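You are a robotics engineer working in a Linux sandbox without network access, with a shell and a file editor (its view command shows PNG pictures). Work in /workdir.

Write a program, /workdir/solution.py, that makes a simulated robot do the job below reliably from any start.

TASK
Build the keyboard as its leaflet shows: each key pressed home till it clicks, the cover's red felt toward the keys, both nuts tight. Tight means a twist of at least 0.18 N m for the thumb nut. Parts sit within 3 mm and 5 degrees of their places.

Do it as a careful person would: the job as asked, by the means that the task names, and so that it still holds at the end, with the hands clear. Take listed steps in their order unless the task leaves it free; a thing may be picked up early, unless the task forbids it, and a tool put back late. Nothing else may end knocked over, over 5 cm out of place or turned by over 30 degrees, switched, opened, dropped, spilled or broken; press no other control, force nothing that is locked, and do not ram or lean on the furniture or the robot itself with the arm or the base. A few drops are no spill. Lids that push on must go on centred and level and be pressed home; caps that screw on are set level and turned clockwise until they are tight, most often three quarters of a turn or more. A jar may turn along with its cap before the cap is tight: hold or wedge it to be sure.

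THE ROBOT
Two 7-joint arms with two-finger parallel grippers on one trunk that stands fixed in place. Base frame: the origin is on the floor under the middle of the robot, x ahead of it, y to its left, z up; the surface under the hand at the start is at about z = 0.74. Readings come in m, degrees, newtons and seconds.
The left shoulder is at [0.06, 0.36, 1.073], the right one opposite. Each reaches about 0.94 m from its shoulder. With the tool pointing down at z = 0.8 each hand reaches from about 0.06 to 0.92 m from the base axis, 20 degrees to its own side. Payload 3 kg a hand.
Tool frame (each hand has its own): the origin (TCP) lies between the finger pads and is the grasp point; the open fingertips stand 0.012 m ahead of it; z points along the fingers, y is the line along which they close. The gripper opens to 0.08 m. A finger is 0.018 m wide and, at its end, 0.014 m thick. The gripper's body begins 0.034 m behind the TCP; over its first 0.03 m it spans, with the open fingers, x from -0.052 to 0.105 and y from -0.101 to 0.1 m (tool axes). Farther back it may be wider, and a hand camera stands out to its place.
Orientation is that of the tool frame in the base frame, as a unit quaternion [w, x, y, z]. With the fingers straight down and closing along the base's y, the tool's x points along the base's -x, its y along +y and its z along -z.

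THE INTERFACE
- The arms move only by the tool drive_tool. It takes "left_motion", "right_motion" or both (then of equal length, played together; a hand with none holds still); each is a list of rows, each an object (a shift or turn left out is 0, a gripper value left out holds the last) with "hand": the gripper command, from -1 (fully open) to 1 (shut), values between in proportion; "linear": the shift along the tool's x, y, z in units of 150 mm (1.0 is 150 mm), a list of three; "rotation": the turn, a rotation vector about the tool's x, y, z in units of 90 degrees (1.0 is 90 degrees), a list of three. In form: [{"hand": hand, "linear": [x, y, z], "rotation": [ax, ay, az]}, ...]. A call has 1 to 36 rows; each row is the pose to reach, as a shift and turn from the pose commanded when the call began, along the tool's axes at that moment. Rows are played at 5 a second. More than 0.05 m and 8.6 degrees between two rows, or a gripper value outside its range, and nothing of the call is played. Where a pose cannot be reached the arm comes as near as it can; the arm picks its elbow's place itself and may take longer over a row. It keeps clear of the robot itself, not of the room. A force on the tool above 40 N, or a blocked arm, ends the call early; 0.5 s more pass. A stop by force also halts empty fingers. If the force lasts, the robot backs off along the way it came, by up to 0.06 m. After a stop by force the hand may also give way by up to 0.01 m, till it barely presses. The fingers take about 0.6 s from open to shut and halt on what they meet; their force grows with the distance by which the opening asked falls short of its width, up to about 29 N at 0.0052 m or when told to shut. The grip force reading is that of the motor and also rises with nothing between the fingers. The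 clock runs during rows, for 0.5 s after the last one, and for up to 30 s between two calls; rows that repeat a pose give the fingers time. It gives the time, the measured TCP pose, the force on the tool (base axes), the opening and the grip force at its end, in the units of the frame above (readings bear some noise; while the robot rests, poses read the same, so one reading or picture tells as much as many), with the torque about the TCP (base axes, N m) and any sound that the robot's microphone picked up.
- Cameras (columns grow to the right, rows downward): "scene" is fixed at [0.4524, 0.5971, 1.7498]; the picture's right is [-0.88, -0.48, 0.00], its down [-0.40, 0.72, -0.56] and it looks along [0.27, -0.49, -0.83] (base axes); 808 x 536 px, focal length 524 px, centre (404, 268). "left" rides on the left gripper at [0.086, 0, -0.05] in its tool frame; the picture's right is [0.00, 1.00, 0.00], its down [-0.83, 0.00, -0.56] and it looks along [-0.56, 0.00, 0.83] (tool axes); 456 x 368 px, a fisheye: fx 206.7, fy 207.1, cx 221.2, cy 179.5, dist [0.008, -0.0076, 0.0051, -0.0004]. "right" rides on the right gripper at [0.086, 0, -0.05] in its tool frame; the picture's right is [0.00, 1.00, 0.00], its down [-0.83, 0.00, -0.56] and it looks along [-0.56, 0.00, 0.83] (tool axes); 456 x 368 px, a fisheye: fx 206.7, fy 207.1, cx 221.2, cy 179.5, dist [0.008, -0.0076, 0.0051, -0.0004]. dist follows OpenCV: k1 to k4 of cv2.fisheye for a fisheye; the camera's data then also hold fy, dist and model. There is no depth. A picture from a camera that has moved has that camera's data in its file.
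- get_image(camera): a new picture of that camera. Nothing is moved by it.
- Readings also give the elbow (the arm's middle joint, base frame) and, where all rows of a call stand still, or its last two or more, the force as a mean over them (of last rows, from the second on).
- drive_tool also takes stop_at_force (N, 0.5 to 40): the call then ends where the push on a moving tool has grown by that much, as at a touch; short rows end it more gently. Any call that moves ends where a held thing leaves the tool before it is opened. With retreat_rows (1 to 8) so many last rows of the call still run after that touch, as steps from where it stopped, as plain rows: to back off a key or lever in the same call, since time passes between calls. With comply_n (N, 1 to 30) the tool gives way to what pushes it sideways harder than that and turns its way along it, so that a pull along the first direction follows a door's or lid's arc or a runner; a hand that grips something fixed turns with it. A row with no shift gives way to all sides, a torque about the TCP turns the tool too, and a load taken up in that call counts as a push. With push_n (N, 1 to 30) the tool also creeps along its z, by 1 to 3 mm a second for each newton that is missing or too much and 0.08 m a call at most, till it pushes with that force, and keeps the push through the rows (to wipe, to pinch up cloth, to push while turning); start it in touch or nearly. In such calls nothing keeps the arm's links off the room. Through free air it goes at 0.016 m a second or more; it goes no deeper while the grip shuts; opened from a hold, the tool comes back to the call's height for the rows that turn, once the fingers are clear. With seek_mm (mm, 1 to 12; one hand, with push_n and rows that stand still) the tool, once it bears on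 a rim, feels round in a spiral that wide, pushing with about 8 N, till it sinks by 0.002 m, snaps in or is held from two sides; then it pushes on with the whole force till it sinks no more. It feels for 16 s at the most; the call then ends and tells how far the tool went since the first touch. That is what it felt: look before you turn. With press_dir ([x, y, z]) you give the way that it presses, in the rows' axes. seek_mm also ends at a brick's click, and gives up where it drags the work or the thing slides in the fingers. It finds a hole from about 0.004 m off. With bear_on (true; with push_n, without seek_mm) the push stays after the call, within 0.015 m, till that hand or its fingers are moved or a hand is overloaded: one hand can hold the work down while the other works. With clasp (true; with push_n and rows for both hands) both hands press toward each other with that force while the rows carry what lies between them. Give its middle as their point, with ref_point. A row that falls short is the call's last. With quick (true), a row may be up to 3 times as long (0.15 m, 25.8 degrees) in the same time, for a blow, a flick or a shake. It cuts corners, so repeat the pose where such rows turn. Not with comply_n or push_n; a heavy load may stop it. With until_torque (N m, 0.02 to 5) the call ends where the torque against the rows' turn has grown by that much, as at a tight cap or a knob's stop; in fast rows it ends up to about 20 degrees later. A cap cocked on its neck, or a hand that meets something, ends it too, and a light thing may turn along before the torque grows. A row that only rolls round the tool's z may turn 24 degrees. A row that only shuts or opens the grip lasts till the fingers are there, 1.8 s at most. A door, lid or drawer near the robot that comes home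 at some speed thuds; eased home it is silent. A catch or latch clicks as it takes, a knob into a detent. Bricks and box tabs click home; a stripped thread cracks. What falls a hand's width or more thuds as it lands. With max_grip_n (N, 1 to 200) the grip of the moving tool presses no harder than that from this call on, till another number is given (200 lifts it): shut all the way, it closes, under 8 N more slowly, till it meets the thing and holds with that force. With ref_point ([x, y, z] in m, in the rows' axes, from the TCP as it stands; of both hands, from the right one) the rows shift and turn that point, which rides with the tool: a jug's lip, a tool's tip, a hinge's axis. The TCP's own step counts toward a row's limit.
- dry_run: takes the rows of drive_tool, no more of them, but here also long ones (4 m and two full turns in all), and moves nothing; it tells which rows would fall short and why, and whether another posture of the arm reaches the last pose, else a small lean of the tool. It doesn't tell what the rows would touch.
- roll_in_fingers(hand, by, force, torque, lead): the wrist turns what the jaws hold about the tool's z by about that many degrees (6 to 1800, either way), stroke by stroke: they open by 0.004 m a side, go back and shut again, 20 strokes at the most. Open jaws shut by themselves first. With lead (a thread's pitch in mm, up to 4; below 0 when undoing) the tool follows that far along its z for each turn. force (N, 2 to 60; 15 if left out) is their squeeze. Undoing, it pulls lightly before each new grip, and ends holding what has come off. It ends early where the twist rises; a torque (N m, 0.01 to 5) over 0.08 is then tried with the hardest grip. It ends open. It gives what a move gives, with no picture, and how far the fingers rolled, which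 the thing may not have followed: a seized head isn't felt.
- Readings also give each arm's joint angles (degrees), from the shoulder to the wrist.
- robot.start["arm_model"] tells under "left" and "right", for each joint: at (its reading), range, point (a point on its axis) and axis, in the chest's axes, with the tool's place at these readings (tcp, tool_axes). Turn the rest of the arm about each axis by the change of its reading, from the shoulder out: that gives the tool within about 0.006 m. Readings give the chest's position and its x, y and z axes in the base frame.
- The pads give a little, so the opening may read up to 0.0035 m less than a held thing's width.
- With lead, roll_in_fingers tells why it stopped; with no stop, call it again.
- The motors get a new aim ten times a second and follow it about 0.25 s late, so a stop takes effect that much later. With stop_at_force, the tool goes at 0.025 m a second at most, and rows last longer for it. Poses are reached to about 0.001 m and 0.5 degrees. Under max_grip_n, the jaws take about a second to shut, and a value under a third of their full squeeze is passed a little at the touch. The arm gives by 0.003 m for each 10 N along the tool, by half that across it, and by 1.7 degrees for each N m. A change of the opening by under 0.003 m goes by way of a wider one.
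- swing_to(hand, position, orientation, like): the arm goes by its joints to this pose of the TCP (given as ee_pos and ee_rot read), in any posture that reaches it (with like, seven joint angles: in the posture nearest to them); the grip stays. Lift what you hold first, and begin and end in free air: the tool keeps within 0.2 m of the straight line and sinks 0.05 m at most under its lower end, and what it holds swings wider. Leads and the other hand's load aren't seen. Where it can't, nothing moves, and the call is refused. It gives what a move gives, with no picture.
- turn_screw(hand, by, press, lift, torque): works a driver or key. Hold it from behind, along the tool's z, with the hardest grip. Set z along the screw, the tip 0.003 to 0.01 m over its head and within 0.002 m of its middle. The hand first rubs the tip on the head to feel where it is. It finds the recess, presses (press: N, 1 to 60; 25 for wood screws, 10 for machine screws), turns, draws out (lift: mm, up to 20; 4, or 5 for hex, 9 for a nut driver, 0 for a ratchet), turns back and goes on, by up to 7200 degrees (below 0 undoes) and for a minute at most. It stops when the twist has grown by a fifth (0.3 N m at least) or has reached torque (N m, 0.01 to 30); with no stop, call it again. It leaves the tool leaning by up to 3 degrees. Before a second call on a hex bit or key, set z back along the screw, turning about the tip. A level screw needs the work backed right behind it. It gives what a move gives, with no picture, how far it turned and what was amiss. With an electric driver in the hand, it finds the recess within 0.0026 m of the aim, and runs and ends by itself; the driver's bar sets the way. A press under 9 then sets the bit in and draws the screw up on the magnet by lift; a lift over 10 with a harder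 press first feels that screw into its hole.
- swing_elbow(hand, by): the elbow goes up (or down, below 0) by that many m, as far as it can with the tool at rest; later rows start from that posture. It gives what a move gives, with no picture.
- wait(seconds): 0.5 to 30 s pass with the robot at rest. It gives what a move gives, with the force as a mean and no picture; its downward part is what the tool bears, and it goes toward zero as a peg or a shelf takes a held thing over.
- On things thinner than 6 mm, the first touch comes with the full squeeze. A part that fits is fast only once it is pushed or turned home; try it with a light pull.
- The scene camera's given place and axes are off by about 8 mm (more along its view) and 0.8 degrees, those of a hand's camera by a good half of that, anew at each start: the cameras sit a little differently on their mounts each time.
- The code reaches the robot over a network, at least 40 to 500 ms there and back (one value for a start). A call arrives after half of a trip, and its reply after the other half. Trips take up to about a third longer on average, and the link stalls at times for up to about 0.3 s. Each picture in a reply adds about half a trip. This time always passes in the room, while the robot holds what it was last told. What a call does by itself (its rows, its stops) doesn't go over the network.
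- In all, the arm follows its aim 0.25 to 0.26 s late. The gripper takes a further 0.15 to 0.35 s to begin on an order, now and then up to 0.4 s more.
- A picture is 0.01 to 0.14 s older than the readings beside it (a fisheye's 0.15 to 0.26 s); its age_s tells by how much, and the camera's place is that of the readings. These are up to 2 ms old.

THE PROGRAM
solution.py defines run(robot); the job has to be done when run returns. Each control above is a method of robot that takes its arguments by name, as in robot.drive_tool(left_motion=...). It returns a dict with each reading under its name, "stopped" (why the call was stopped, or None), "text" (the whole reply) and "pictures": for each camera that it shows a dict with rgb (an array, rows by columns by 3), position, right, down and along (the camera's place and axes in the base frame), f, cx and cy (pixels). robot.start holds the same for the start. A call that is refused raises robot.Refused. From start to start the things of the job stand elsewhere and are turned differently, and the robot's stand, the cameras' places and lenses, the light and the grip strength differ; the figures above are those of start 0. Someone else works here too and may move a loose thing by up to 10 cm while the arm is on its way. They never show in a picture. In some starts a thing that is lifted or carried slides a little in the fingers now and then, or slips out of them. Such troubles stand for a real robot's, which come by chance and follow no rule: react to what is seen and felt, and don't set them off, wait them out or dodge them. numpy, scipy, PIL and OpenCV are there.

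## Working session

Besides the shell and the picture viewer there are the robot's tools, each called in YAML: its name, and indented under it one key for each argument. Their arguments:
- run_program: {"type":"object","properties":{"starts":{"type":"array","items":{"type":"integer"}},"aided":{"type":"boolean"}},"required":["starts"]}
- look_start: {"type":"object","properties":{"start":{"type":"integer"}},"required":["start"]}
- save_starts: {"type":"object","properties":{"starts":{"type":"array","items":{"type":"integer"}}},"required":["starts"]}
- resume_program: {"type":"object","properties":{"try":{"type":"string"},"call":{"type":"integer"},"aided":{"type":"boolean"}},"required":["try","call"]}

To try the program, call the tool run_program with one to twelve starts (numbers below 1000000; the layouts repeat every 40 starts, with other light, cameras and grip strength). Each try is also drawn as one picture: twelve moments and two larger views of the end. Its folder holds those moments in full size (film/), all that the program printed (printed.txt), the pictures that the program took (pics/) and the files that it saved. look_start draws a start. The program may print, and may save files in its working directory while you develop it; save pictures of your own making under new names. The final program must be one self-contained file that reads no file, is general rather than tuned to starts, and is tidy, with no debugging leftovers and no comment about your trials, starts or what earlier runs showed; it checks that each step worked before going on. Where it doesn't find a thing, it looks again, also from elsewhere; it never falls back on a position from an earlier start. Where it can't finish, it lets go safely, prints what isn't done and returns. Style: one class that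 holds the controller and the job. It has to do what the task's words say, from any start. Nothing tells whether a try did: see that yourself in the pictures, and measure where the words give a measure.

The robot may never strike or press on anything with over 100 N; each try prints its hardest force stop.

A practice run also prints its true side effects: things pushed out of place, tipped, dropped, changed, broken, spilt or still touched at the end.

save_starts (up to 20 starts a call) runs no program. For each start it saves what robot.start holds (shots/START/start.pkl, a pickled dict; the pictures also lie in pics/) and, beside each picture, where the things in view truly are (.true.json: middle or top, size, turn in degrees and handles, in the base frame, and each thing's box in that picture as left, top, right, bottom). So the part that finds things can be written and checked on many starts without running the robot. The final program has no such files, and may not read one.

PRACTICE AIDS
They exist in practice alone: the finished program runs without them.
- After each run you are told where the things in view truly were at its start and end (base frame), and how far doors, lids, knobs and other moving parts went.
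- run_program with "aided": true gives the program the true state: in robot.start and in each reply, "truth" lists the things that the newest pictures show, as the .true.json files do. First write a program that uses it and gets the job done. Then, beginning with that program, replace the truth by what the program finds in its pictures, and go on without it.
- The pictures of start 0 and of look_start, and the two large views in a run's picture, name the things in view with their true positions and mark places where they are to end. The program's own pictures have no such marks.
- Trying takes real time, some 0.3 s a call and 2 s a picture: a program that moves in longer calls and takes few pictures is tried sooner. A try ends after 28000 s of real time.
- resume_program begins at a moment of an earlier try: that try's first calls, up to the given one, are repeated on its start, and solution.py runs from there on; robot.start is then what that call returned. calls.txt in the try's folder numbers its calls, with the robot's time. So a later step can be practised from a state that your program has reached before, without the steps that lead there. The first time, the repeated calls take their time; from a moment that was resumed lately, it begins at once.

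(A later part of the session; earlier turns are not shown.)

```bash
cd /workdir; cat src/h_plan.py
```

```text
# ---------------------------------------------------------------- grips and what to do with them

PITCHES = [0] + [sign * pitch for pitch in (8, 16, 24, 31, 38, 43, 48, 58) for sign in (1, -1)]
DEPTHS = {"white": (4.2, 5.5, 10, 14), "black": (5, 10, 14.5, 16.5, 28), "cover": (8,), "nut": (6.5, 9.5)}
LEAST_ROOM, RELEASE, HOME = 1.2 * MM, 7 * MM, 1.4 * MM
LONGEST_PUSH, PUSH_GAP = 55 * MM, 4 * MM
MANNERS = {"push": 1, "tip": 2, "drag": 3.5}    # the ways to move a part without gripping it, and their costs
TWISTS = (25, -25, 45, -45, 60, -60)

# How a part may be set down on its way, and how far from that it may lean and still fall into it.
RESTS = {"white": [(np.eye(4), 0), (turn(Y, -90), 0)],
         "black": [(np.eye(4), 0), (np.eye(4), 14), (turn(X, 90), 0)],
         "cover": [(np.eye(4), 0)],
         "nut": [(np.eye(4), 0), (np.eye(4), 16), (turn(Y, 90), 0), (turn(Y, 90), 8)]}


@functools.cache
def grips_of(name):
    """All grips of a kind of part: the tool's pose in the part's axes, and how good each is."""
    kind, found = KINDS[name], []
    pad = box(np.linspace(-9, 9, 13), [0], np.linspace(-7, 12.4, 14))
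    for axis, sides, place, size in kind.holds:
        width = size @ axis
        for side, flip, pitch, depth in itertools.product(sides, (1, -1), PITCHES, DEPTHS[kind.family]):
            pose = np.eye(4)
            pose[:3, :3] = np.array([np.cross(flip * axis, -side), flip * axis, -side]).T
            pose = pose @ turn(Y, pitch)
            offsets = carry(pose, pad)
            level = offsets @ side - (offsets @ side).min()
            touching = level <= depth * MM
            pose[:3, 3] = (place - offsets[touching].mean(axis=0)
                           + side * (abs(size @ side) / 2 - depth * MM + level[touching].mean()))
            lever = np.linalg.norm((place - kind.middle) * (1 - axis) * (1 - abs(side)))
            cost = (lever / (0.2 * kind.size.max()) + abs(pitch) / 40 + 12 / touching.sum() + (depth < 5)
                    + 2 * (width > 0.07))
            # A black key lies square in the fingers only where they reach below its tapered top.
            shallow = depth - 18 * abs(np.sin(np.radians(pitch)))
            square = {"white": lever < 26 * MM, "black": depth + shallow > 25.5}.get(kind.family, True)
            final = square and side[2] > 0.9 and abs(pitch) < 35 and width < 0.07
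            # To turn a part, both edges of a finger must meet it, and so low that it does not topple.
            deep = shallow > max(1.5, (abs(size @ side) - 0.8 * kind.size @ axis) / MM)
            found.append((pose, width, cost, place, final, deep))
    pose, width, cost, place, final, deep = map(np.array, zip(*found))
    keep = np.concatenate([room_from(kind.shape, np.eye(4), pose[i:i + 100], width[i:i + 100] + 2 * MM) > 0
                           for i in range(0, len(pose), 100)])
    return Record(pose=pose[keep], width=width[keep], cost=cost[keep], place=place[keep], final=final[keep],
                  deep=deep[keep])


def alike_poses(name, pose):
    """The poses in which a part would look and fit the same."""
    if name == "nut":
        level = pose @ turn(Z, heading(pose[2, :2]))
        return [level @ turn(Z, spin) for spin in range(0, 180, 15)]
    return [pose]


def way_out(chart, hand, tool, opening, shape, pose, load=None):
    """The shift that takes the hand well clear of a part and of all else, also with a load; or None."""
    shares = np.array([0.05, 0.1, 0.2, 0.35, 0.5, 0.75, 1])
    for length, wanted, slant in itertools.product((55 * MM, 44 * MM), (14 * MM, 5 * MM), (0, 0.2, 0.45, 0.8)):
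        offset = unit(Z - slant * chart.case[:3, 0]) * length
        tools = np.array([shift(offset * share) @ tool for share in shares])
        if ((room(chart, tools, opening) > np.maximum(LEAST_ROOM, wanted * shares ** 2)).all()
                and arm_strain(hand, tools).max() < np.inf and room_from(shape, pose, tools, opening).min() > 0
                and (load is None or lifts_freely(chart, place_points(np.array([tool, *tools]), load)))):
            return offset
    return None


def lifts_freely(chart, points):
    """Whether a load's points, place by place on their way up, run into nothing."""
    above = (points[..., 2] - height_at(chart.heights, points)).min(axis=1)
    return above.min() > min(above[0], 0) - 3 * MM and stand_distance(chart.case, points[1:]).min() > 2 * MM


def pick_options(scene, name, pose, twists=(0,)):
    """The ways to grip a part where it lies, cheapest first.

    With a twist, the fingers come down askew and turn the part into line as they shut.
    """
    kind, grips, options = KINDS[name], grips_of(name), []
    for alike, twist in itertools.product(alike_poses(name, pose), twists):
        tools = alike @ grips.pose
        steep = tools[:, 2, 2] < (-0.95 if abs(twist) > 50 else -0.45)
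        index = np.flatnonzero((abs(tools[:, 2, 1]) < 0.62) & steep & (grips.deep | (not twist)))
        tools, pivots = tools[index], carry(alike, grips.place[index])
        slope = np.arcsin(tools[:, 2, 1])
        excess = np.clip(slope, -0.17, 0.17) - slope
        change = np.tile(np.eye(4), (len(index), 1, 1))
        change[:, :3, :3] = turn(Z, twist)[:3, :3] @ Rotation.from_rotvec(
            unit(np.cross(tools[:, :3, 1], Z)) * excess[:, None]).as_matrix()
        change[:, :3, 3] = pivots - np.einsum("nij,nj->ni", change[:, :3, :3], pivots)
        tools = change @ tools
        strains = {hand: arm_strain(hand, tools) for hand in SIDE}
        waiting = np.minimum(*strains.values()) < np.inf
        for spare, penalty in ((80 * MM, 3),) if twist else ((16 * MM, 0), (10 * MM, 0.3), (5.5 * MM, 1)):
            chosen = np.flatnonzero(waiting)
            openings = np.minimum(grips.width[index[chosen]] + spare, OPEN)
            free = room(scene.chart, tools[chosen], openings) > LEAST_ROOM
            if twist:
                free[free] = room_from(kind.shape, alike, tools[chosen[free]], OPEN) > 2 * MM
            waiting[chosen[free]] = False
            for i, opening in zip(chosen[free], openings[free]):
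                if twist and not sweeps_freely(scene.chart, kind, alike, pivots[i], twist):
                    continue
                cost = grips.cost[index[i]] + penalty + abs(twist) / 30 + 4 * abs(excess[i]) + 1 + tools[i, 2, 2]
                options += [Record(hand=hand, index=index[i], tool=tools[i], opening=opening, part=alike,
                                   twist=twist, square=not twist and abs(excess[i]) < 0.04, cost=cost + strain[i])
                            for hand, strain in strains.items()
                            if strain[i] < np.inf]
    return sorted(options, key=lambda option: option.cost)


def sweeps_freely(chart, kind, pose, pivot, twist):
    swings = np.array([shift(pivot) @ turn(Z, twist * share) @ shift(-pivot) @ pose for share in (0.25, 0.5, 0.75, 1)])
    points = place_points(swings, kind.shape.points)
    return (points[..., 2] - height_at(chart.heights, points)).min() > -4 * MM


def release_height(chart, tools, widths):
    """How far above its seat a part must be let go for the fingers to stay off its neighbours."""
    return np.maximum(0.6 * MM - np.minimum(*(room(chart, tools, widths + s) for s in (0, RELEASE + MM))), 0)


def seat_options(scene, name, seat, grips, widths):
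    """For each hand, the cost of seating a part with each grip, and the turn of a round part."""
    spins = range(0, 360, 15) if name == "nut" else [0]
    highest = {"nut": 0, "cover": 12, "black key": 15}.get(name, 6.5) * MM
    costs = {hand: [] for hand in SIDE}
    for spin in spins:
        tools = seat @ turn(Z, spin) @ grips
        lift = release_height(scene.chart, tools, widths)
        for hand in SIDE:
            strain = np.maximum(arm_strain(hand, tools), arm_strain(hand, shift(35 * MM * Z) @ tools))
            if name == "nut":
                strain = strain + np.minimum(sum(arm_strain(hand, seat @ turn(Z, spin + s) @ grips) for s in (30, -30)), 5)
            costs[hand].append(np.where(lift <= highest, strain + lift / (8 * MM), np.inf))
    return {hand: (np.min(cost, axis=0), np.array(spins)[np.argmin(cost, axis=0)]) for hand, cost in costs.items()}


def free_spots(scene, near, radius):
    """Level, empty places to set a part down, the handiest first."""
    chart = scene.chart
    spots = carry(chart.case, plan_grid(np.array([-0.14, 0.02, 0]), 0.18, 0.45, 20 * MM).reshape(-1, 3))
    around = np.vstack([drum(0, 0, radius / MM * share, [0], sides=40) for share in np.linspace(0.1, 1, 8)])
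    heights = height_at(chart.wide, spots[:, None] + around)
    spots[:, 2] = height_at(chart.heights, spots)
    level = (heights.max(axis=1) < spots[:, 2] + MM) & (heights.min(axis=1) > spots[:, 2] - MM) & (spots[:, 2] < BOARD_Z + MM)
    spots = spots[level]
    costs = (np.linalg.norm(spots - near, axis=1) / 0.3
             + np.min([abs(np.linalg.norm((spots - s)[:, :2], axis=1) - 0.57) for s in SHOULDERS.values()], axis=0) / 0.08)
    for place in chart.shunned:
        costs += 3 * (np.linalg.norm(spots - place, axis=1) < radius + 0.06)
    chosen = []
    for spot in spots[np.argsort(costs)]:
        if len(chosen) < 6 and all(np.linalg.norm(spot - other) > 0.08 for other in chosen):
            chosen.append(spot)
    return chosen


def set_down_options(scene, name, hand, rest, slack, grips, widths, near):
    """Poses in which a part can come to rest on a face, and for each grip the tool's pose and cost."""
    kind = KINDS[name]
    corners = carry(rest, kind.shape.corners)
    lying, radius = shift(-corners[:, 2].min() * Z) @ rest, np.linalg.norm(corners[:, :2], axis=1).max()
    holds = []
    for grip in grips:
        tool = rest @ grip
        eased = turn(tool[:3, 1], -slack * np.sign(tool[2, 0])) @ rest
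        holds.append(shift(-carry(eased, kind.shape.corners)[:, 2].min() * Z) @ eased @ grip)
    places = np.array([shift(spot) @ turn(Z, yaw) for spot in free_spots(scene, near, max(radius + 6 * MM, 0.04))
                       for yaw in range(0, 360, 30)]).reshape(-1, 4, 4)
    tools = (places[:, None] @ np.array(holds)).reshape(-1, 4, 4)
    costs = arm_strain(hand, tools) + 1 + tools[:, 2, 2] + np.linalg.norm(tools[:, :3, 3] - near, axis=1) / 0.3
    chosen = np.flatnonzero(costs < np.inf)
    openings = np.minimum(np.tile(widths, len(places))[chosen] + 10 * MM, OPEN)
    costs[chosen[room(scene.chart, tools[chosen], openings) < LEAST_ROOM]] = np.inf
    return places @ lying, tools.reshape(-1, len(grips), 4, 4), costs.reshape(-1, len(grips))


def moves_toward(scene, name, pose, seat, rests, twists=(0,), direct=True):
    """Yields moves that bring a part nearer to its seat, the best first.

    A move is a pick with a goal: the seat itself, or a place from where the part can go on,
    resting in one of the ways that come earlier in rests.
    """
    grips, options = grips_of(name), pick_options(scene, name, pose, twists)
    final = [option for option in options if direct and option.square and grips.final[option.index]]
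    if final:
        index = sorted({option.index for option in final})
        seating = seat_options(scene, name, seat, grips.pose[index], grips.width[index])
        costs = [option.cost + seating[option.hand][0][index.index(option.index)] for option in final]
        for i in np.argsort(costs)[:8]:
            if costs[i] < np.inf:
                option = final[i]
                spin = seating[option.hand][1][index.index(option.index)]
                yield Record(**{**vars(option), "cost": costs[i]}, goal=None, carries=1,
                             release=seat @ turn(Z, spin) @ grips.pose[option.index])
    for count, (rest, slack) in enumerate(rests):
        held, candidates, found = rest @ grips.pose, [], []
        fitting = (held[:, 2, 2] < -0.45) & (abs(held[:, 2, 1]) < 0.2) & (abs(held[:, 2, 0]) * 45 >= slack)
        for hand in SIDE:
            usable = {option.index: option for option in options[::-1] if option.hand == hand and fitting[option.index]}
            usable = sorted(usable.values(), key=lambda option: option.cost + 2 * held[option.index, 2, 2])[:30]
            if usable:
                index = [option.index for option in usable]
                goals, tools, costs = set_down_options(scene, name, hand, rest, slack, grips.pose[index],
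                                                       grips.width[index], pose[:3, 3])
                costs = costs + [option.cost for option in usable]
                candidates += [Record(**{**vars(usable[row.argmin()]), "cost": row.min()}, goal=goal, release=tool[row.argmin()])
                               for goal, tool, row in zip(goals, tools, costs) if row.min() < np.inf]
        earlier = [other for other in rests[:count] if not np.allclose(other[0], rest)]
        for move in sorted(candidates, key=lambda candidate: candidate.cost)[:12]:
            onward = next(moves_toward(scene, name, move.goal, seat, earlier), None)
            if onward:
                move.cost, move.carries = move.cost + onward.cost, onward.carries + 1
                found.append(move)
            if len(found) == (3 if scene.thorough else 1):
                break
        yield from sorted(found, key=lambda move: move.cost)


def good_moves(scene, name, pose, seat, direct=True):
    """Yields the moves that the hand can also get to and away from, the best first."""
    for twists in ((0,), TWISTS):
        for move in moves_toward(scene, name, pose, seat, RESTS[KINDS[name].family], twists, direct):
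            load = carry(inverse(grips_of(name).pose[move.index]), KINDS[name].shape.points)
            move.lift = way_out(scene.chart, move.hand, move.tool, move.opening, KINDS[name].shape, move.part, load)
            if move.lift is not None:
                yield move


# ---------------------------------------------------------------- pushing a part to where it can be gripped

def pushes_of(chart, kind, pose):
    """Yields pushes against a part's ends and sides, and drags on its top, each with the pose that should come of it."""
    points, middle = carry(pose, kind.shape.points), carry(pose, kind.middle)
    long = unit(pose[:3, 0] * [1, 1, 0]) if kind.family != "nut" else chart.case[:3, 0]
    half, foot = np.ptp(points @ long) / 2, points[:, 2].min()
    across, ends = np.cross(Z, long), (0,) if kind.family == "nut" else (0, half - 12 * MM, 12 * MM - half)
    choices = [(manner, sign * long, 0, (30, 55, 90, 140, 200)) for manner in ("push", "drag") for sign in (1, -1)]
    choices += [("push", sign * across, end, (18, 30, 45)) for sign in (1, -1) for end in ends]
    tall = np.ptp(points[:, 2]) > 1.6 * np.ptp(points @ across)
    choices += [("tip" if tall else "drag", sign * across, 0, (25, 45)) for sign in (1, -1)]
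    for manner, way, end, lengths in choices:
        aside = np.cross(Z, way)
        faces = points[abs((points - middle - end * long) @ aside) < 14 * MM]
        faces = faces[faces @ way < (faces @ way).min() + 2 * MM]
        contact, start = (faces.min(axis=0) + faces.max(axis=0)) / 2 * [1, 1, 0] + faces[:, 2].max() * Z, pose
        if manner == "drag":
            contact = middle * [1, 1, 0] + top_of(assembled([(kind.shape, pose)]), middle[None])[0] * Z
        elif manner == "tip":
            edge = (middle + way * np.ptp(points @ way) / 2) * [1, 1, 0] + foot * Z
            start = shift(edge - 25 * MM * way) @ turn(aside, 90) @ shift(-edge) @ pose
        elif tall and abs(way @ long) < 0.5:
            contact[2] = foot + 11.5 * MM
        for length in np.array(lengths) * MM:
            if end:
                pivot = middle - 0.42 * half ** 2 / end * long
                degrees = np.degrees(np.arctan(length / ((pivot - contact) @ aside)))
                steps = [shift(pivot) @ turn(Z, degrees * s) @ shift(-pivot) @ pose for s in np.linspace(0, 1, 8)]
            else:
                steps = [shift(way * length * s) @ (start if length * s > 24 * MM else pose) for s in np.linspace(0, 1, 8)]
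            swept = place_points(np.array(steps), kind.shape.points)
            clearance = (swept[..., 2] - height_at(chart.heights, swept)).min(axis=1)
            if clearance.min() < min(clearance[0], 0) - 3 * MM:
                break
            yield Record(manner=manner, way=way, contact=contact, length=length, outcome=steps[-1])


@functools.cache
def pusher_poses(on_top):
    """Tool poses and openings that put a fingertip before a top edge at the origin, to push along x; or on it."""
    found = []
    for yaw, skew, pitch, side in itertools.product(range(0, 360, 90), (0, 13, -13), PITCHES[:-2], (0, 1, -1)):
        tool, opening = turn(Z, yaw + skew) @ POINTING_DOWN @ turn(Y, pitch), abs(side) * OPEN
        tips = carry(tool, np.vstack([(FINGER_POINTS + opening / 2 * Y) * [1, s, 1] for s in (1, -1) if s * side >= 0]))
        cost = abs(pitch) / 40 + abs(skew) / 10 + abs(side)
        if on_top:
            found.append((shift(2 * MM * Z - tips[tips[:, 2] < tips[:, 2].min() + 0.1 * MM].mean(axis=0)) @ tool, opening, cost))
        for dip, offset in () if on_top else itertools.product((9, 5), (0, 6, -6)):
            low = tips[tips[:, 2] < tips[:, 2].min() + (dip + 1) * MM]
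            tip = [low[:, 0].max(), low[low[:, 0] > low[:, 0].max() - 4 * MM, 1].mean(), low[:, 2].min()]
            found.append((shift(np.array([-PUSH_GAP / MM, offset, -dip]) * MM - tip) @ tool, opening,
                          cost + (dip < 6) + abs(offset) / 8))
    return [np.array(column) for column in zip(*found)]


def place_pusher(scene, kind, pose, push):
    """Gives a push the best hand, opening and starting pose; says whether there is any."""
    chart, (tools, openings, costs) = scene.chart, pusher_poses(push.manner == "drag")
    tools = shift(push.contact) @ turn(Z, heading(push.way)) @ tools
    push.stroke = push.way * (min(push.length, LONGEST_PUSH) + PUSH_GAP)
    strains = {hand: np.maximum(arm_strain(hand, tools), arm_strain(hand, shift(push.stroke) @ tools)) for hand in SIDE}
    costs = costs + np.minimum(*strains.values())
    for miss in scene.misses:
        costs[np.linalg.norm(tools[:, :3, 3] - miss[:3, 3], axis=1) < 8 * MM] = np.inf
    palm_free = stand_distance(chart.case, place_points(tools, np.vstack(HAND_BODY))).min(axis=1) > 0
    for order in np.array_split(np.argsort(np.where(palm_free, costs, np.inf))[:np.sum(palm_free & (costs < np.inf))], 8):
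        for share in (0, 1, 0.75, 0.5, 0.25):
            order = order[room(chart, shift(push.stroke * share) @ tools[order], openings[order]) > LEAST_ROOM]
        order = order[room_from(kind.shape, pose, shift(PUSH_GAP * push.way) @ tools[order], openings[order]) > -2 * MM]
        for i in order[:12]:
            push.hand, push.tool, push.opening = min(SIDE, key=lambda hand: strains[hand][i]), tools[i], openings[i]
            push.lift = way_out(chart, push.hand, push.tool, push.opening, kind.shape, pose)
            if push.lift is not None:
                return True
    return False


def best_push(scene, name, pose):
    """The first of a few short pushes after which a part should be free to grip, or None."""
    kind, chart, waiting, tried = KINDS[name], scene.chart, [], []

    def offer(start, earlier):
        for push in pushes_of(chart, kind, start):
            push.start, push.series = start, earlier + [push]
            push.rank = (sum(MANNERS[each.manner] + each.length / 0.12 for each in push.series)
                         + 6 * ramp(carry(inverse(chart.case), push.outcome[:3, 3])[0], 0.05, 0.19))
            waiting.append(push)
        waiting.sort(key=lambda push: -push.rank)

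    offer(pose, [])
    while waiting and len(tried) < 45:
        push = waiting.pop()
        known = any(np.less(gap(push.outcome, other), (10 * MM, 6)).all() for other in tried)
        if not known and place_pusher(scene, kind, push.start, push):
            tried.append(push.outcome)
            outcome = settle(kind, push.outcome, chart.heights)
            if len(pick_options(scene, name, outcome, (0, 45, -45))) >= 4:
                return push.series[0]
            if len(push.series) < 3:
                offer(outcome, push.series)
    return None
```

```bash
cd /workdir; cat > lq <<'E'
#!/bin/bash
# lq RUN from to [pattern]: decisions only
grep -E "found|inspect =|SETBACK|best_push|choose_move|hemmed|set_down|make_room|do_step|STOP.*|survey|search_case|put_aside" runs/$1/log.txt | grep -vE "^ *[0-9.]+ #[0-9]+ +\. .*force" | sed -E "s/ +/ /g" | awk -v f=$2 -v t=$3 '{n=substr($2,2)+0} n>=f&&n<=t' | grep -E "${4:-.}" | sed -E "s/^ [0-9.]+ //; s/\[ /[/g; s/ \]/]/g; s/-0\.([] ])/0\1/g; s/\.([] ])/\1/g; s/ riv[^|]*\|/ |/; s/ = None//; s/ cpu [0-9]+//" | cut -c1-${W:-190}
E
chmod +x lq; ./lq 021_start7 81 480 | head -70
```

```text
#97 found <no-notch key [801.9 505.1 749 0 0 -179.2] sc 0.76 b 0.51 in 0.95 ar 0.10 ld 0.05 | d [0.9 1.1 -5] yaw -179 tilt 0/33>
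#97 inspect <no-notch key [801.9 505.1 749 0 0 -179.2] sc 0.76 b 0.51 in 0.95 ar 0.10 ld 0.05 | d [0.9 1.1 -5] yaw -179 tilt 0/33>
#97 SETBACK in inspect: the nut is no longer where it was
#97 survey 
#146 found <nut [880.7 -171 758.5 0 0 0] sc 1.03 b 0.78 in 0.89 ar 0.20 ld 0.41 | d [-0.3 0 0.5] yaw -141 tilt 0/0>
#146 make_room 
#146 hemmed_in = [[<left-notch key [885.3 441.1 761 0 0 -89.6] sc 0.95 b 0.77 in 0.61 ar 0.02 ld 0.04 | d [-0.7 0.1 0] yaw 0 tilt 0/0>, [710.6 19.8 775 0 0 -0.1]], [<nut [880.7 -171 758.5 0 
#157 inspect <left-notch key [886.3 440.2 760.7 0.5 -0.7 -89.8] sc 1.15 b 0.88 in 0.90 ar 0.00 ld 0.05 | d [0.3 -0.8 -0.3] yaw 0 tilt 1/0>
#157 best_push = <push left [859.1 443.4 775.8] yaw 0 lean 38 op 80 way 0 len 0.018000000000000002>
#193 inspect <right-notch key [904.4 438.2 751.1 -66.8 72.9 -72.9] sc 0.94 b 0.65 in 0.94 ar 0.03 ld 0.01 | d [0.4 -1.8 1.1] yaw -90 tilt 90/90>
#193 hemmed_in = [[<right-notch key [904.4 438.2 751.1 -66.8 72.9 -72.9] sc 0.94 b 0.65 in 0.94 ar 0.03 ld 0.01 | d [0.4 -1.8 1.1] yaw -90 tilt 90/90>, [710.7 90.3 775 0 0 -0.1]], [<nut [880
#193 SETBACK in nudge: no way to get at the right-notch key
#193 hemmed_in = [[<right-notch key [904.4 438.2 751.1 -66.8 72.9 -72.9] sc 0.94 b 0.65 in 0.94 ar 0.03 ld 0.01 | d [0.4 -1.8 1.1] yaw -90 tilt 90/90>, [710.7 90.3 775 0 0 -0.1]], [<nut [880
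#217 inspect <left-notch key [904.3 438.6 749.2 -63.4 74.8 -69.8] sc 1.15 b 0.85 in 0.99 ar 0.00 ld 0.00 | d [0.3 -1.4 -0.8] yaw -90 tilt 90/90>
#217 best_push = <drag left [895.1 489.8 777.6] yaw -172 lean 48 op 80 way 175 len 0.025>
#234 found <left-notch key [904.9 438.9 748.9 -63.8 74.2 -68.9] sc 1.20 b 0.79 in 0.98 ar 0.00 ld 0.12 | d [0.9 -1.1 -1.1] yaw -90 tilt 90/90>
#234 inspect <left-notch key [904.9 438.9 748.9 -63.8 74.2 -68.9] sc 1.20 b 0.79 in 0.98 ar 0.00 ld 0.12 | d [0.9 -1.1 -1.1] yaw -90 tilt 90/90>
#234 hemmed_in = [[<left-notch key [904.9 438.9 748.9 -63.8 74.2 -68.9] sc 1.20 b 0.79 in 0.98 ar 0.00 ld 0.12 | d [0.9 -1.1 -1.1] yaw -90 tilt 90/90>, [710.6 19.8 775 0 0 -0.1]], [<nut [880
#247 inspect <nut [882.2 -170.3 758.5 0 0 0] sc 1.18 b 0.88 in 0.99 ar 0.13 ld 0.36 | d [1.2 0.7 0.5] yaw -141 tilt 0/0>
#247 best_push = <push right [871.9 -140.3 771.2] yaw -0 lean 31 op 0 way -90 len 0.03> 
#270 inspect <nut [883.9 -199.6 758.5 0 0 0] sc 1.18 b 0.89 in 0.95 ar 0.15 ld 0.24 | d [0.9 0.4 0.5] yaw -157 tilt 0/0>
#270 hemmed_in = [[<left-notch key [904.9 438.9 748.9 -63.8 74.2 -68.9] sc 1.20 b 0.79 in 0.98 ar 0.00 ld 0.12 | d [0.9 -1.1 -1.1] yaw -90 tilt 90/90>, [710.6 19.8 775 0 0 -0.1]]]
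#279 found <no-notch key [801.6 505.2 752.6 88.8 0 -0.1] sc 0.79 b 0.51 in 0.96 ar 0.02 ld 0.00 | d [0.6 1.2 -1.4] yaw -0 tilt 89/33>
#295 found <no-notch key [801.7 505.5 749 0 0 0.1] sc 0.73 b 0.47 in 0.95 ar 0.07 ld 0.01 | d [0.7 1.5 -5] yaw 0 tilt 0/33>
#295 inspect <no-notch key [801.7 505.5 749 0 0 -179.9] sc 0.73 b 0.47 in 0.95 ar 0.07 ld 0.01 | d [0.7 1.5 -5] yaw -180 tilt 0/33>
#296 choose_move = <move left [805.7 505.5 766.2] yaw 0 lean 0 op 38 tw 0 n 2 cost 2.7 -> [634.8 400.7 778.1] yaw 30 lean 0> 
#307 SETBACK in pick: the fingers did not get the no-notch key squarely
#316 hemmed_in = [[<left-notch key [904.9 438.9 748.9 -63.8 74.2 -68.9] sc 1.20 b 0.79 in 0.98 ar 0.00 ld 0.12 | d [0.9 -1.1 -1.1] yaw -90 tilt 90/90>, [710.6 19.8 775 0 0.1 -0.1]]]
#340 SETBACK in inspect: a no-notch key has been moved
#344 found <left-notch key [801.2 516.1 753.4 90 1.9 -1.8] sc 1.16 b 0.86 in 1.00 ar 0.00 ld 0.00 | d [0.2 -0.9 2.4] yaw -7 tilt 90/90>
#344 hemmed_in = [[<left-notch key [904.3 439 749.4 -63.7 74.2 -68.9] sc 1.16 b 0.86 in 0.99 ar 0.00 ld 0.00 | d [0.3 -1 -0.6] yaw -90 tilt 90/90>, [710.6 19.8 775 0 0.1 -0.1]], [<left-notch
#369 inspect <left-notch key [801.5 516.1 751.3 90.2 0.2 -0.3] sc 1.01 b 0.79 in 0.89 ar 0.00 ld 0.04 | d [0.5 -0.9 0.3] yaw -7 tilt 90/90>
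#377 inspect <both-notch key [780.3 398.8 760.6 0 -0.1 -173.8] sc 1.08 b 0.84 in 0.80 ar 0.00 ld 0.05 | d [0.3 -0.2 -0.4] yaw 0 tilt 0/0> 
#378 choose_move = <move left [784.3 399.3 768] yaw 6 lean 0 op 26 tw 0 n 2 cost 1.7 -> [634.7 380.7 768.4] yaw 30 lean 0>
#389 set_down [631.3 378.7 761 0 0 -150] [631.3 378.7 761 0 0 -150]
#396 SETBACK in nudge: no way to get at the left-notch key
#396 hemmed_in = [[<left-notch key [904.3 439 749.4 -63.7 74.2 -68.9] sc 1.16 b 0.86 in 0.99 ar 0.00 ld 0.00 | d [0.3 -1 -0.6] yaw -90 tilt 90/90>, [710.6 19.8 775 0 0.1 -0.1]], [<left-notch
#422 inspect <left-notch key [904.3 438.9 749.1 -63.6 74.2 -68.8] sc 1.15 b 0.85 in 0.99 ar 0.00 ld 0.00 | d [0.3 -1.1 -0.9] yaw -90 tilt 90/90>
#447 inspect <left-notch key [801.3 516.1 751 90.2 0.2 -0.3] sc 0.98 b 0.78 in 0.87 ar 0.00 ld 0.01 | d [0.3 -0.9 0] yaw -7 tilt 90/90>
#456 inspect <right-notch key [774.1 342.3 760.9 0 0 7.9] sc 1.07 b 0.83 in 0.80 ar 0.00 ld 0.06 | d [0.1 0.3 -0.1] yaw -0 tilt 0/0> 
#457 choose_move = <move left [769.7 344.9 768.3] yaw 8 lean 0 op 32 tw 0 n 2 cost 0.5 -> [755.9 360.4 768.3] yaw -120 lean 0> 
#469 set_down [751.2 358.5 760.9 0 0 -120] [751.2 358.5 760.9 0 0 -120]
#476 SETBACK in nudge: no way to get at the left-notch key
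#476 hemmed_in = [[<left-notch key [801.3 516.1 751 90.2 0.2 -0.3] sc 0.98 b 0.78 in 0.87 ar 0.00 ld 0.01 | d [0.3 -0.9 0] yaw -7 tilt 90/90>, [710.6 19.8 775 0 0.1 -0.1]]]
#476 best_push = <push left [869.6 569.1 761.7] yaw -0 lean 31 op 80 way 180 len 0.055> 
```

View /workdir/runs/021_start7/film.png

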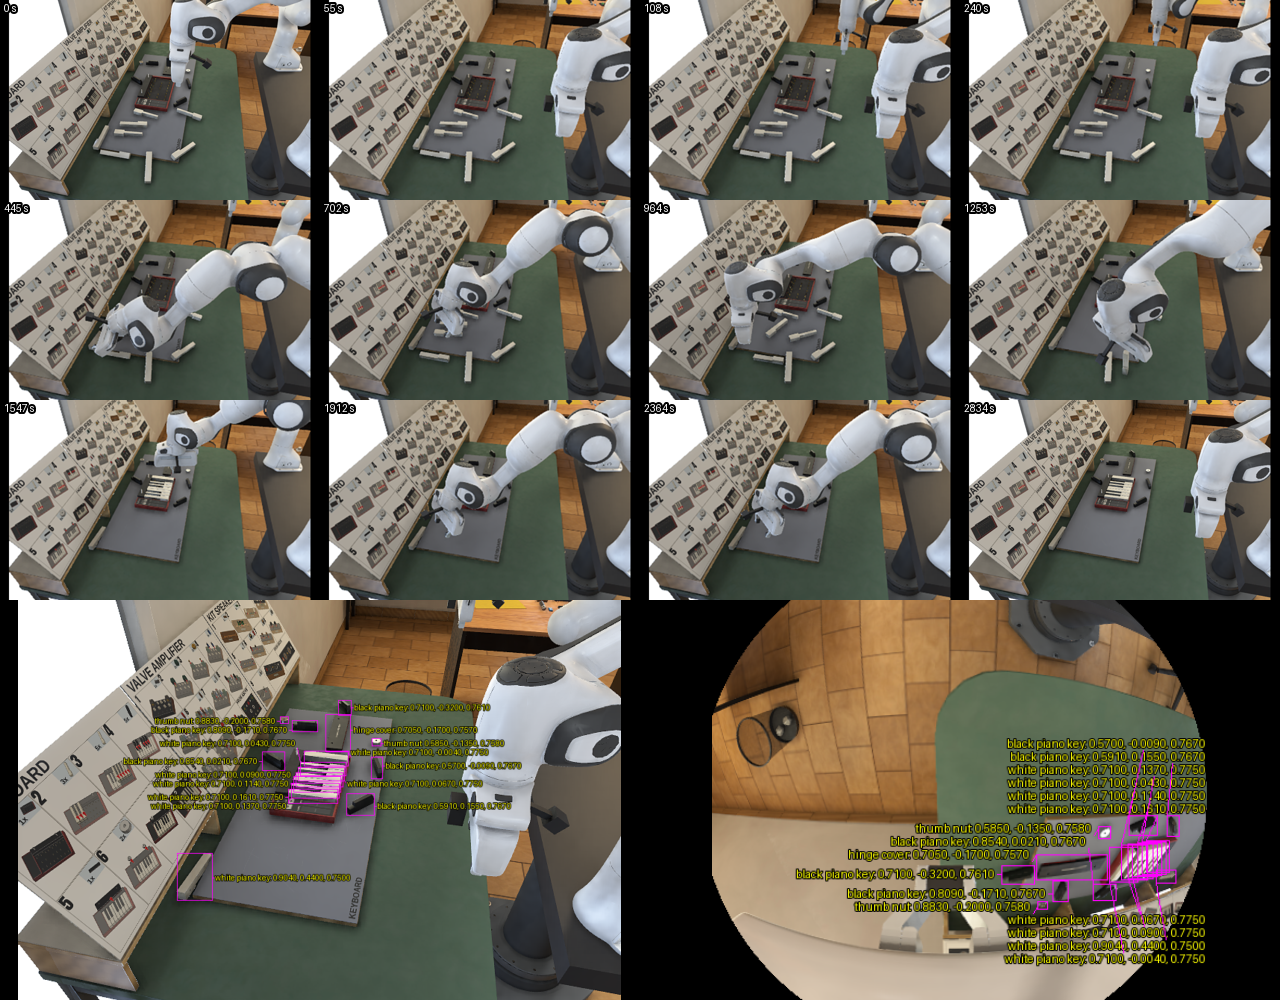

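```bash
cd /workdir; grep -h END runs/021_*/log.txt; cat src/c_kit.py; cat src/g_reach.py
```

```text
 3123.4 #1563 END rss 303 cpu 1179 seated 12
 2419.9 #1376 END rss 303 cpu 528 seated 16
 3979.8 #1715 END rss 322 cpu 897 seated 16
 1852.1 #1055 END rss 293 cpu 278 seated 16
 2030.1 #1117 END rss 267 cpu 316 seated 16
 2036.9 #1073 END rss 279 cpu 278 seated 16
 2328.6 #1213 END rss 258 cpu 307 seated 16
 1918.4 #1120 END rss 254 cpu 257 seated 16
 4417.9 #2402 END rss 356 cpu 759 seated 16
 2833.5 #1527 END rss 320 cpu 1005 seated 7
# ---------------------------------------------------------------- the kit, the bench and the hand

def ring(x, y, z, radius):
    points = drum(x, y, radius, [z], sides=12)
    return np.vstack([points, points[:1]])


def rectangle(xs, ys, z):
    return box(xs, ys, [z])[[0, 1, 3, 2, 0]]


def part_kind(family, shade, shape, holds, holes=()):
    """A kind of part. holes are places and normals. A hold is the axis along which the fingers
    close, the sides that they may come from, and the middle and size of the block they grip."""
    low, high = shape.corners.min(axis=0), shape.corners.max(axis=0)
    grid = np.array(list(itertools.product(*np.linspace(low, high, 24).T)))
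    return Record(family=family, shade=shade, shape=shape, size=high - low,
                  middle=grid[distance_to(shape, grid) < 1e-6].mean(axis=0),
                  holes=[(np.array(place) * MM, normal) for place, normal in holes],
                  holds=[(axis, sides, np.array(place) * MM, np.array(size) * MM)
                         for axis, sides, place, size in holds])


def white_key(left_notch, right_notch):
    tail = (-11 + 6.25 * right_notch, 11 - 6.25 * left_notch)
    middle, width = sum(tail) / 2, tail[1] - tail[0]
    places = [(x, middle, width) for x in (-4, 14, 32, 48)] + [(-32, 0, 22), (-49, 0, 22)]
    return part_kind(
        "white", "light", solid(box((-60, -18), (-11, 11), (-9, 9)), box((-19, 60), tail, (-9, 9))),
        holds=[(axis, (side, -side), (x, y, 0), (0, w, 18))
               for axis, side in ((Y, Z), (Z, Y)) for x, y, w in places],
        holes=[((-40, 0, -9), -Z), ((40, middle, -9), -Z)])


def black_key():
    raised = np.vstack([box((-38.3, 22.5), (-5.9, 5.9), [2.6]), box((-32, 22.5), (-4.8, 4.8), [14.5])])
    return part_kind(
        "black", "dark", solid(box((-38.3, 38.5), (-5.9, 5.9), (-15, 2.7)), raised),
        holds=[(axis, (side, -side), (x, 0, 0), (0, 11, 30))
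               for axis, side in ((Y, Z), (Z, Y)) for x in (-4, -21, 12)]
        + [(X, (Y, -Y), (0, 0, z), (77, 12, 0)) for z in (-6, -2, -10)]
        + [(X, (Z, -Z), (0, y, -6), (77, 0, 18)) for y in (0, -4, 4)])


def cover():
    return part_kind(
        "cover", "dark", solid(box((-24, 24), (-95.5, 95.5), (-5, 5)), prints=[ring(8, y, 5, 3) for y in STUDS]),
        holds=[(X, (Z,), (0, y, 0), (48, 0, 10)) for y in (23.5, 0, -25, 50, -45, 82, -66)],
        holes=[((8, y, 5), Z) for y in STUDS])


def thumb_nut():
    shape = solid(drum(0, 0, 12.8, (-1.5, 6.5)), drum(0, 0, 6.5, (-6.5, -1.4), sides=16),
                  prints=[ring(0, 0, z, 2.5) for z in (6.5, -6.5)])
    shape.mirrors = True
    return part_kind("nut", "shiny", shape, holds=[(Y, (Z, -Z), (x, 0, 2.5), (0, 25, 8)) for x in (0, -3, 3)]
                     + [(Y, (X, -X), (0, 0, 2.5), (0, 25, 0))], holes=[((0, 0, 6.5), Z), ((0, 0, -6.5), -Z)])


def pin(x, y):
    return np.vstack([drum(x, y, 2.3, (-1, 6.4), sides=8), drum(x, y, 1.1, [9.4], sides=8)])


PALM = np.vstack([box((-16, 19), (-98, 98), [-35]), box((-26, 26), (-102, 102), [-75]),
                  box((-32, 32), (-102, 102), (-100, -128))])
HAND_BODY = [PALM, box((-52, -20), (-18, 18), (-85, -45)), drum(0, 0, 55, (-290, -128), sides=8),
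             np.vstack([box([x], (-16, 16), [z]) for x, z in ((101, -54), (79, -66), (115, -76), (93, -90))])]


def fingers(opening_mm):
    """Both fingers' pieces, in the tool frame like the body with its camera and wrist."""
    pieces = []
    for side in (-1, 1):
        inner, step, tip, knuckle = side * (opening_mm / 2 + np.array([0, 3, 14, 26]))
        pieces += [box((-9, 9), (inner, tip), (-7, 12.4)),
                   np.vstack([box((-9, 9), (step, tip), [-6]), box((-11, 11), (step, knuckle), (-28, -35))])]
    return pieces


@functools.cache
def hand_in_view(opening_mm):
    return solid(PALM, *fingers(opening_mm), spacing=1)


STUDS = (70.5, -70.5)
WHITE_ROW = [(82.25 - 23.5 * i, notch) for i, notch in enumerate(
    ["right", "both", "left", "right", "both", "both", "left", "no"])]
BLACK_ROW = (70.5, 0, -47, 47, -23.5)
KINDS = {"right-notch key": white_key(0, 1), "both-notch key": white_key(1, 1),
         "left-notch key": white_key(1, 0), "no-notch key": white_key(0, 0),
         "black key": black_key(), "cover": cover(), "nut": thumb_nut()}

# The leaflet's steps in their order: each a kind of part and its seat in the case. Of the five keys of
# the third picture, the plain one goes in before its neighbour, so that the fingers can take it out again
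# if it lies the wrong way round.
STEPS = ([(f"{notch}-notch key", shift(np.array([0, y, 9]) * MM)) for y, notch in WHITE_ROW[:6] + WHITE_ROW[:5:-1]]
         + [("black key", shift(np.array([21.5, y, 15]) * MM)) for y in BLACK_ROW]
         + [("cover", shift(np.array([70, 0, 23.5]) * MM))]
         + [("nut", shift(np.array([78, y, 34.5]) * MM)) for y in STUDS])


def last_step(name):
    return max(index for index, step in enumerate(STEPS) if step[0] == name)


PIN_PLACES = np.array(
    [(0, y) + place[:2] / MM for y, notch in WHITE_ROW for place, _ in KINDS[f"{notch}-notch key"].holes]
    + [(x, y) for y in BLACK_ROW for x in (-0.5, 51.5)])
CASE_PIECES = [box((-65.8, 94), (-106, 150), (-14, -0.3)), box((-65.8, 94), (95.7, 150), (-14, 8)),
               box((-65.8, 94), (-106, -95.7), (-14, 8)), box((61.8, 94), (-95.5, 95.5), (-14, 17.8)),
               *[drum(78, y, 2.7, (17, 39), sides=8) for y in STUDS]]
CASE = solid(*CASE_PIECES, *[pin(x, y) for x, y in PIN_PLACES],
             prints=[rectangle((41, 55), ys, 8.6) for ys in ((103.5, 120.7), (125.3, 142.5))]
             + [rectangle((-60.8, 89.5), (99, 147), 8.6), box([-60], (-95.5, 95.5), [-0.2])])

# The bench, in the axes of the case: the board under it and the leaflet stand behind it.
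TABLE_Z, BOARD_Z, CASE_Z = 0.74, 0.752, 0.766
BOARD = solid(box((-161, 179.5), (-368.7, 411.3), (-26, -14)))
LEDGE_X, LEDGE_Z = 189 * MM, (55 * MM, 77 * MM)
BRACKETS = [box((189, 380), (y - 9, y + 9), (-26, 60)) for y in (-569, -179, 221, 611)]
STAND = solid(np.vstack([box([x], (-578, 620), [z]) for x, z in ((189, 55), (189, 77), (355, 336), (380, 55))]),
              *BRACKETS, spacing=1)
FURNITURE = solid(box((-161, 179.5), (-368.7, 411.3), (-26, -14)), *BRACKETS, spacing=1)
TABLE_TOP = ((-0.40, 0.26), (-0.555, 0.595))
CASE_BULK = solid(*CASE_PIECES, box((-43, 55), (-88, 88), (-1, 9.5)), spacing=1)


# ---------------------------------------------------------------- where a hand can go

SIDE = {"left": 1, "right": -1}
SHOULDERS = {hand: np.array([0.06, 0.36 * side, 1.073]) for hand, side in SIDE.items()}
POINTING_DOWN = turn(Y, 180)
OPEN = 80 * MM
EYE = np.array([86, 0, -50]) * MM
DETOURS = ((0, 0), (0.84, 0), (0.84, 0.05), (0.88, 0.05), (0.82, 0.12), (0.92, 0.12), (1.0, 0.2))    # up to, and back by
CHART_CORNER, CHART_CELLS = np.array([0.15, -0.85]), (1050, 1700)
BODY_POINTS = np.vstack([solid(*HAND_BODY, spacing=12 * MM).points, *HAND_BODY,
                         box([1], range(-96, 97, 12), [-35])])
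FINGER_POINTS = np.vstack([solid(*fingers(0)[2:], spacing=5 * MM).points, *fingers(0)[2:],
                           box((-4, 4), (5, 9), [12.4])])


def wrist_of(hand, tools):
    """Where the wrist joint lies for tool poses (n x 4 x 4), with the elbow upright."""
    along = tools[:, :3, 2]
    flange = tools[:, :3, 3] - 0.2072 * along - SHOULDERS[hand]
    return flange - 0.088 * unit(flange - along * np.sum(flange * along, axis=1, keepdims=True))


def arm_strain(hand, tools):
    """How awkward tool poses are for an arm: 0 at ease, infinite out of reach."""
    wrist, along = wrist_of(hand, tools), tools[:, :3, 2]
    span = np.linalg.norm(wrist, axis=1)
    forearm = np.arcsin(wrist[:, 2] / span) - np.arccos(np.clip((span ** 2 + 0.0476) / (0.7856 * span), -1, 1))
    bend = wrap(np.degrees(forearm - np.arctan2(along[:, 2], np.sum(along * unit(wrist * [1, 1, 0]), axis=1))) - 12)
    roll = abs(wrist_roll(hand, tools))
    strain = (ramp(span, 0.68, 0.715) + 2 * ramp(bend, 20, -25) + ramp(roll, 100, 150)
              + ramp(-SIDE[hand] * tools[:, 1, 3], 0, 0.25))
    possible = (span < 0.716) & (span > 0.25) & (bend > -26) & (roll < 152)
    return np.where(possible & (wrist[:, 2] + SHOULDERS[hand][2] > CASE_Z + 0.08), strain, np.inf)


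def upright_yaw(tools):
    """The heading of tools once their lean is taken out; 0 with the camera toward the robot."""
    x, z = tools[..., :3, 0], tools[..., :3, 2]
    level = x[..., :2] + z[..., :2] * x[..., 2:] / (1 - z[..., 2:])
    return np.degrees(np.arctan2(-level[..., 1], -level[..., 0]))


def wrist_roll(hand, tools):
    """The last joint's angle from the middle of its range, as a turn about the vertical."""
    offset = tools[..., :3, 3] - 0.2 * tools[..., :3, 2] - SHOULDERS[hand]
    return wrap(upright_yaw(tools) - np.degrees(np.arctan2(offset[..., 1], offset[..., 0])) + 45 * SIDE[hand])


def between(hand, start, end, shares):
    """Tool poses on the way from one to another, turning the way that the wrist allows."""
    leans = [turn_of(turn_onto(-Z, pose[:3, 2])) for pose in (start, end)]
    first, sweep = upright_yaw(start), wrap(upright_yaw(end) - upright_yaw(start))
    sweep += 360 * round((wrist_roll(hand, end) - wrist_roll(hand, start) - sweep) / 360)
    return np.array([shift(start[:3, 3] + s * (end[:3, 3] - start[:3, 3])) @ turn(leans[0] + s * (leans[1] - leans[0]))
                     @ turn(Z, first + s * sweep) @ POINTING_DOWN for s in shares])


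def draw_heights(members):
    """A chart (1 mm cells) of the heights of the table and of (solid, pose) members on it."""
    heights = np.full(CHART_CELLS, TABLE_Z, np.float32)
    for shape, pose in members:
        if not np.array_equal(getattr(shape, "drawn_at", None), pose):
            placed = assembled([(shape, pose)])
            low, high = (np.clip((end(placed.corners[:, :2], axis=0) - CHART_CORNER) / MM + more, 0, CHART_CELLS).astype(int)
                         for end, more in ((np.min, 0), (np.max, 2)))
            cells = np.dstack(np.mgrid[low[0]:high[0], low[1]:high[1]]) * MM + CHART_CORNER
            shape.drawn_at, shape.area = pose.copy(), np.s_[low[0]:high[0], low[1]:high[1]]
            shape.drawn = np.array([top_of(placed, row) for row in cells]).reshape(cells.shape[:2])
        heights[shape.area] = np.maximum(heights[shape.area], shape.drawn)
    return heights


def height_at(heights, points):
    cells = np.clip(((points[..., :2] - CHART_CORNER) / MM + 0.5).astype(int), 0, np.array(CHART_CELLS) - 1)
    return heights[cells[..., 0], cells[..., 1]]


def make_chart(heights, case, shunned=()):
    """What the hand must keep off: heights, also widened, and the places near which nothing should be set down."""
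    near, wide = (cv2.dilate(heights, cv2.getStructuringElement(cv2.MORPH_ELLIPSE, (n, n))) for n in (3, 15))
    return Record(heights=heights, near=near, wide=wide, case=case, shunned=shunned)


def stand_distance(case, points):
    """How far points are from the ledge and the leaflets that lean back over it."""
    x = (points - case[:3, 3]) @ case[:3, 0] - LEDGE_X
    z = points[..., 2] - case[2, 3]
    return np.maximum(np.maximum(-x, LEDGE_Z[0] - z), (z - LEDGE_Z[1]) * 0.54 - x * 0.84)


def place_points(tools, points):
    return points @ tools[:, :3, :3].transpose(0, 2, 1) + tools[:, None, :3, 3]


def hand_points(tools, opening):
    """Points on the fingers and on the body of the hand, for each tool pose."""
    finger = place_points(tools, FINGER_POINTS * [1, 0, 1])
    aside = (FINGER_POINTS[:, 1] + np.reshape(opening, (-1, 1)) / 2)[..., None] * tools[:, None, :3, 1]
    return np.hstack([finger + aside, finger - aside]), place_points(tools, BODY_POINTS)


def room(chart, tools, opening, load=None):
    """How far the hand, and the points of its load, stay above or off everything at tool poses."""
    finger, body = hand_points(tools, opening)
    groups = [(finger, chart.near, 0), (body, chart.wide, 2 * MM)]
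    if load is not None:
        groups.append((place_points(tools, load), chart.near, 0))
    return np.min([np.minimum(points[..., 2] - height_at(heights, points), stand_distance(chart.case, points))
                   .min(axis=1, initial=1) - margin for points, heights, margin in groups], axis=0)


def room_from(shape, pose, tools, opening):
    """How far the hand stays off one solid."""
    points = np.hstack(hand_points(inverse(pose) @ tools, opening))
    return distance_to(shape, points.reshape(-1, 3)).reshape(points.shape[:2]).min(axis=1, initial=1)


def way_points(hand, start, end, cell=12 * MM):
    distance, degrees = gap(start, end)
    count = 2 + int(max(distance / cell, degrees / 6, abs(wrist_roll(hand, end) - wrist_roll(hand, start)) / 6))
    return between(hand, start, end, np.linspace(0, 1, count))


def find_route(chart, hand, start, end, opening, load=None):
    """Corners of a free way between two tool poses, or None."""
    def raised(pose, height, back):
        local = carry(inverse(chart.case), pose[:3, 3])
        return shift(max(height - pose[2, 3], 0) * Z - np.clip(local[0], 0, back) * chart.case[:3, 0]) @ pose

    at_ends = room(chart, np.array([start, end]), opening, load).min() - 2 * MM
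    coarse = Record(**{**vars(chart), "near": chart.wide})
    for margin, staged, (height, back) in itertools.product((8 * MM, 3 * MM), (False, True), DETOURS):
        out, down = ([pose, *staged * [raised(pose, 0, back)], raised(pose, height, back)] for pose in (start, end))
        corners = out + down[::-1]
        legs = [way_points(hand, a, b) for a, b in zip(corners, corners[1:])]
        middle = legs[len(legs) // 2][slice(None) if height else slice(1, -1)]
        if (room(coarse, middle, opening, load).min(initial=1) >= margin + 2 * MM
                and room(chart, np.concatenate(legs), opening, load).min() >= np.clip(at_ends, -5 * MM, margin)):
            return [b for a, b in zip(corners, corners[1:]) if not np.allclose(a, b)] or [end]
    return None


@functools.cache
def camera_stances(distance):
    """Tool poses that have the origin in the upper part of the picture, and how awkward each is."""
    found = []
    for yaw, pitch, ahead, aside in itertools.product(range(0, 360, 15), (0, 12, -12, 24, -24), (26, 10), (0, 22, -22)):
        look = (turn(Y, -ahead) @ turn(X, aside))[:3, 2]
        found.append((turn(Z, yaw) @ POINTING_DOWN @ turn(Y, pitch) @ shift(-EYE - distance * look),
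                      abs(pitch) / 40 + abs(aside) / 40))
    return [np.array(column) for column in zip(*found)]


def view_options(chart, hand, start, point, toward, distance, yaw=None):
    """Yields costs and tool poses for looking at a point from about the direction toward."""
    tools, costs = camera_stances(distance)
    tools = shift(point) @ tools
    eyes = place_points(tools, EYE[None])[:, 0]
    costs = (costs + arm_strain(hand, tools) + np.degrees(np.arccos(np.clip(unit(eyes - point) @ unit(toward), -1, 1))) / 12
             + abs(wrist_roll(hand, tools) - wrist_roll(hand, start)) / 120
             + (0 if yaw is None else abs(wrap(upright_yaw(tools) - yaw)) / 20))
    for i in np.argsort(costs)[:300]:
        sight = point + np.outer(np.linspace(0.15, 1, 20), eyes[i] - point)
        if (costs[i] < np.inf and room(chart, tools[[i]], OPEN)[0] > 18 * MM and stand_distance(chart.case, sight).min() > 8 * MM
                and (sight[:, 2] > height_at(chart.wide, sight)).all()):
            yield costs[i], tools[i]
```

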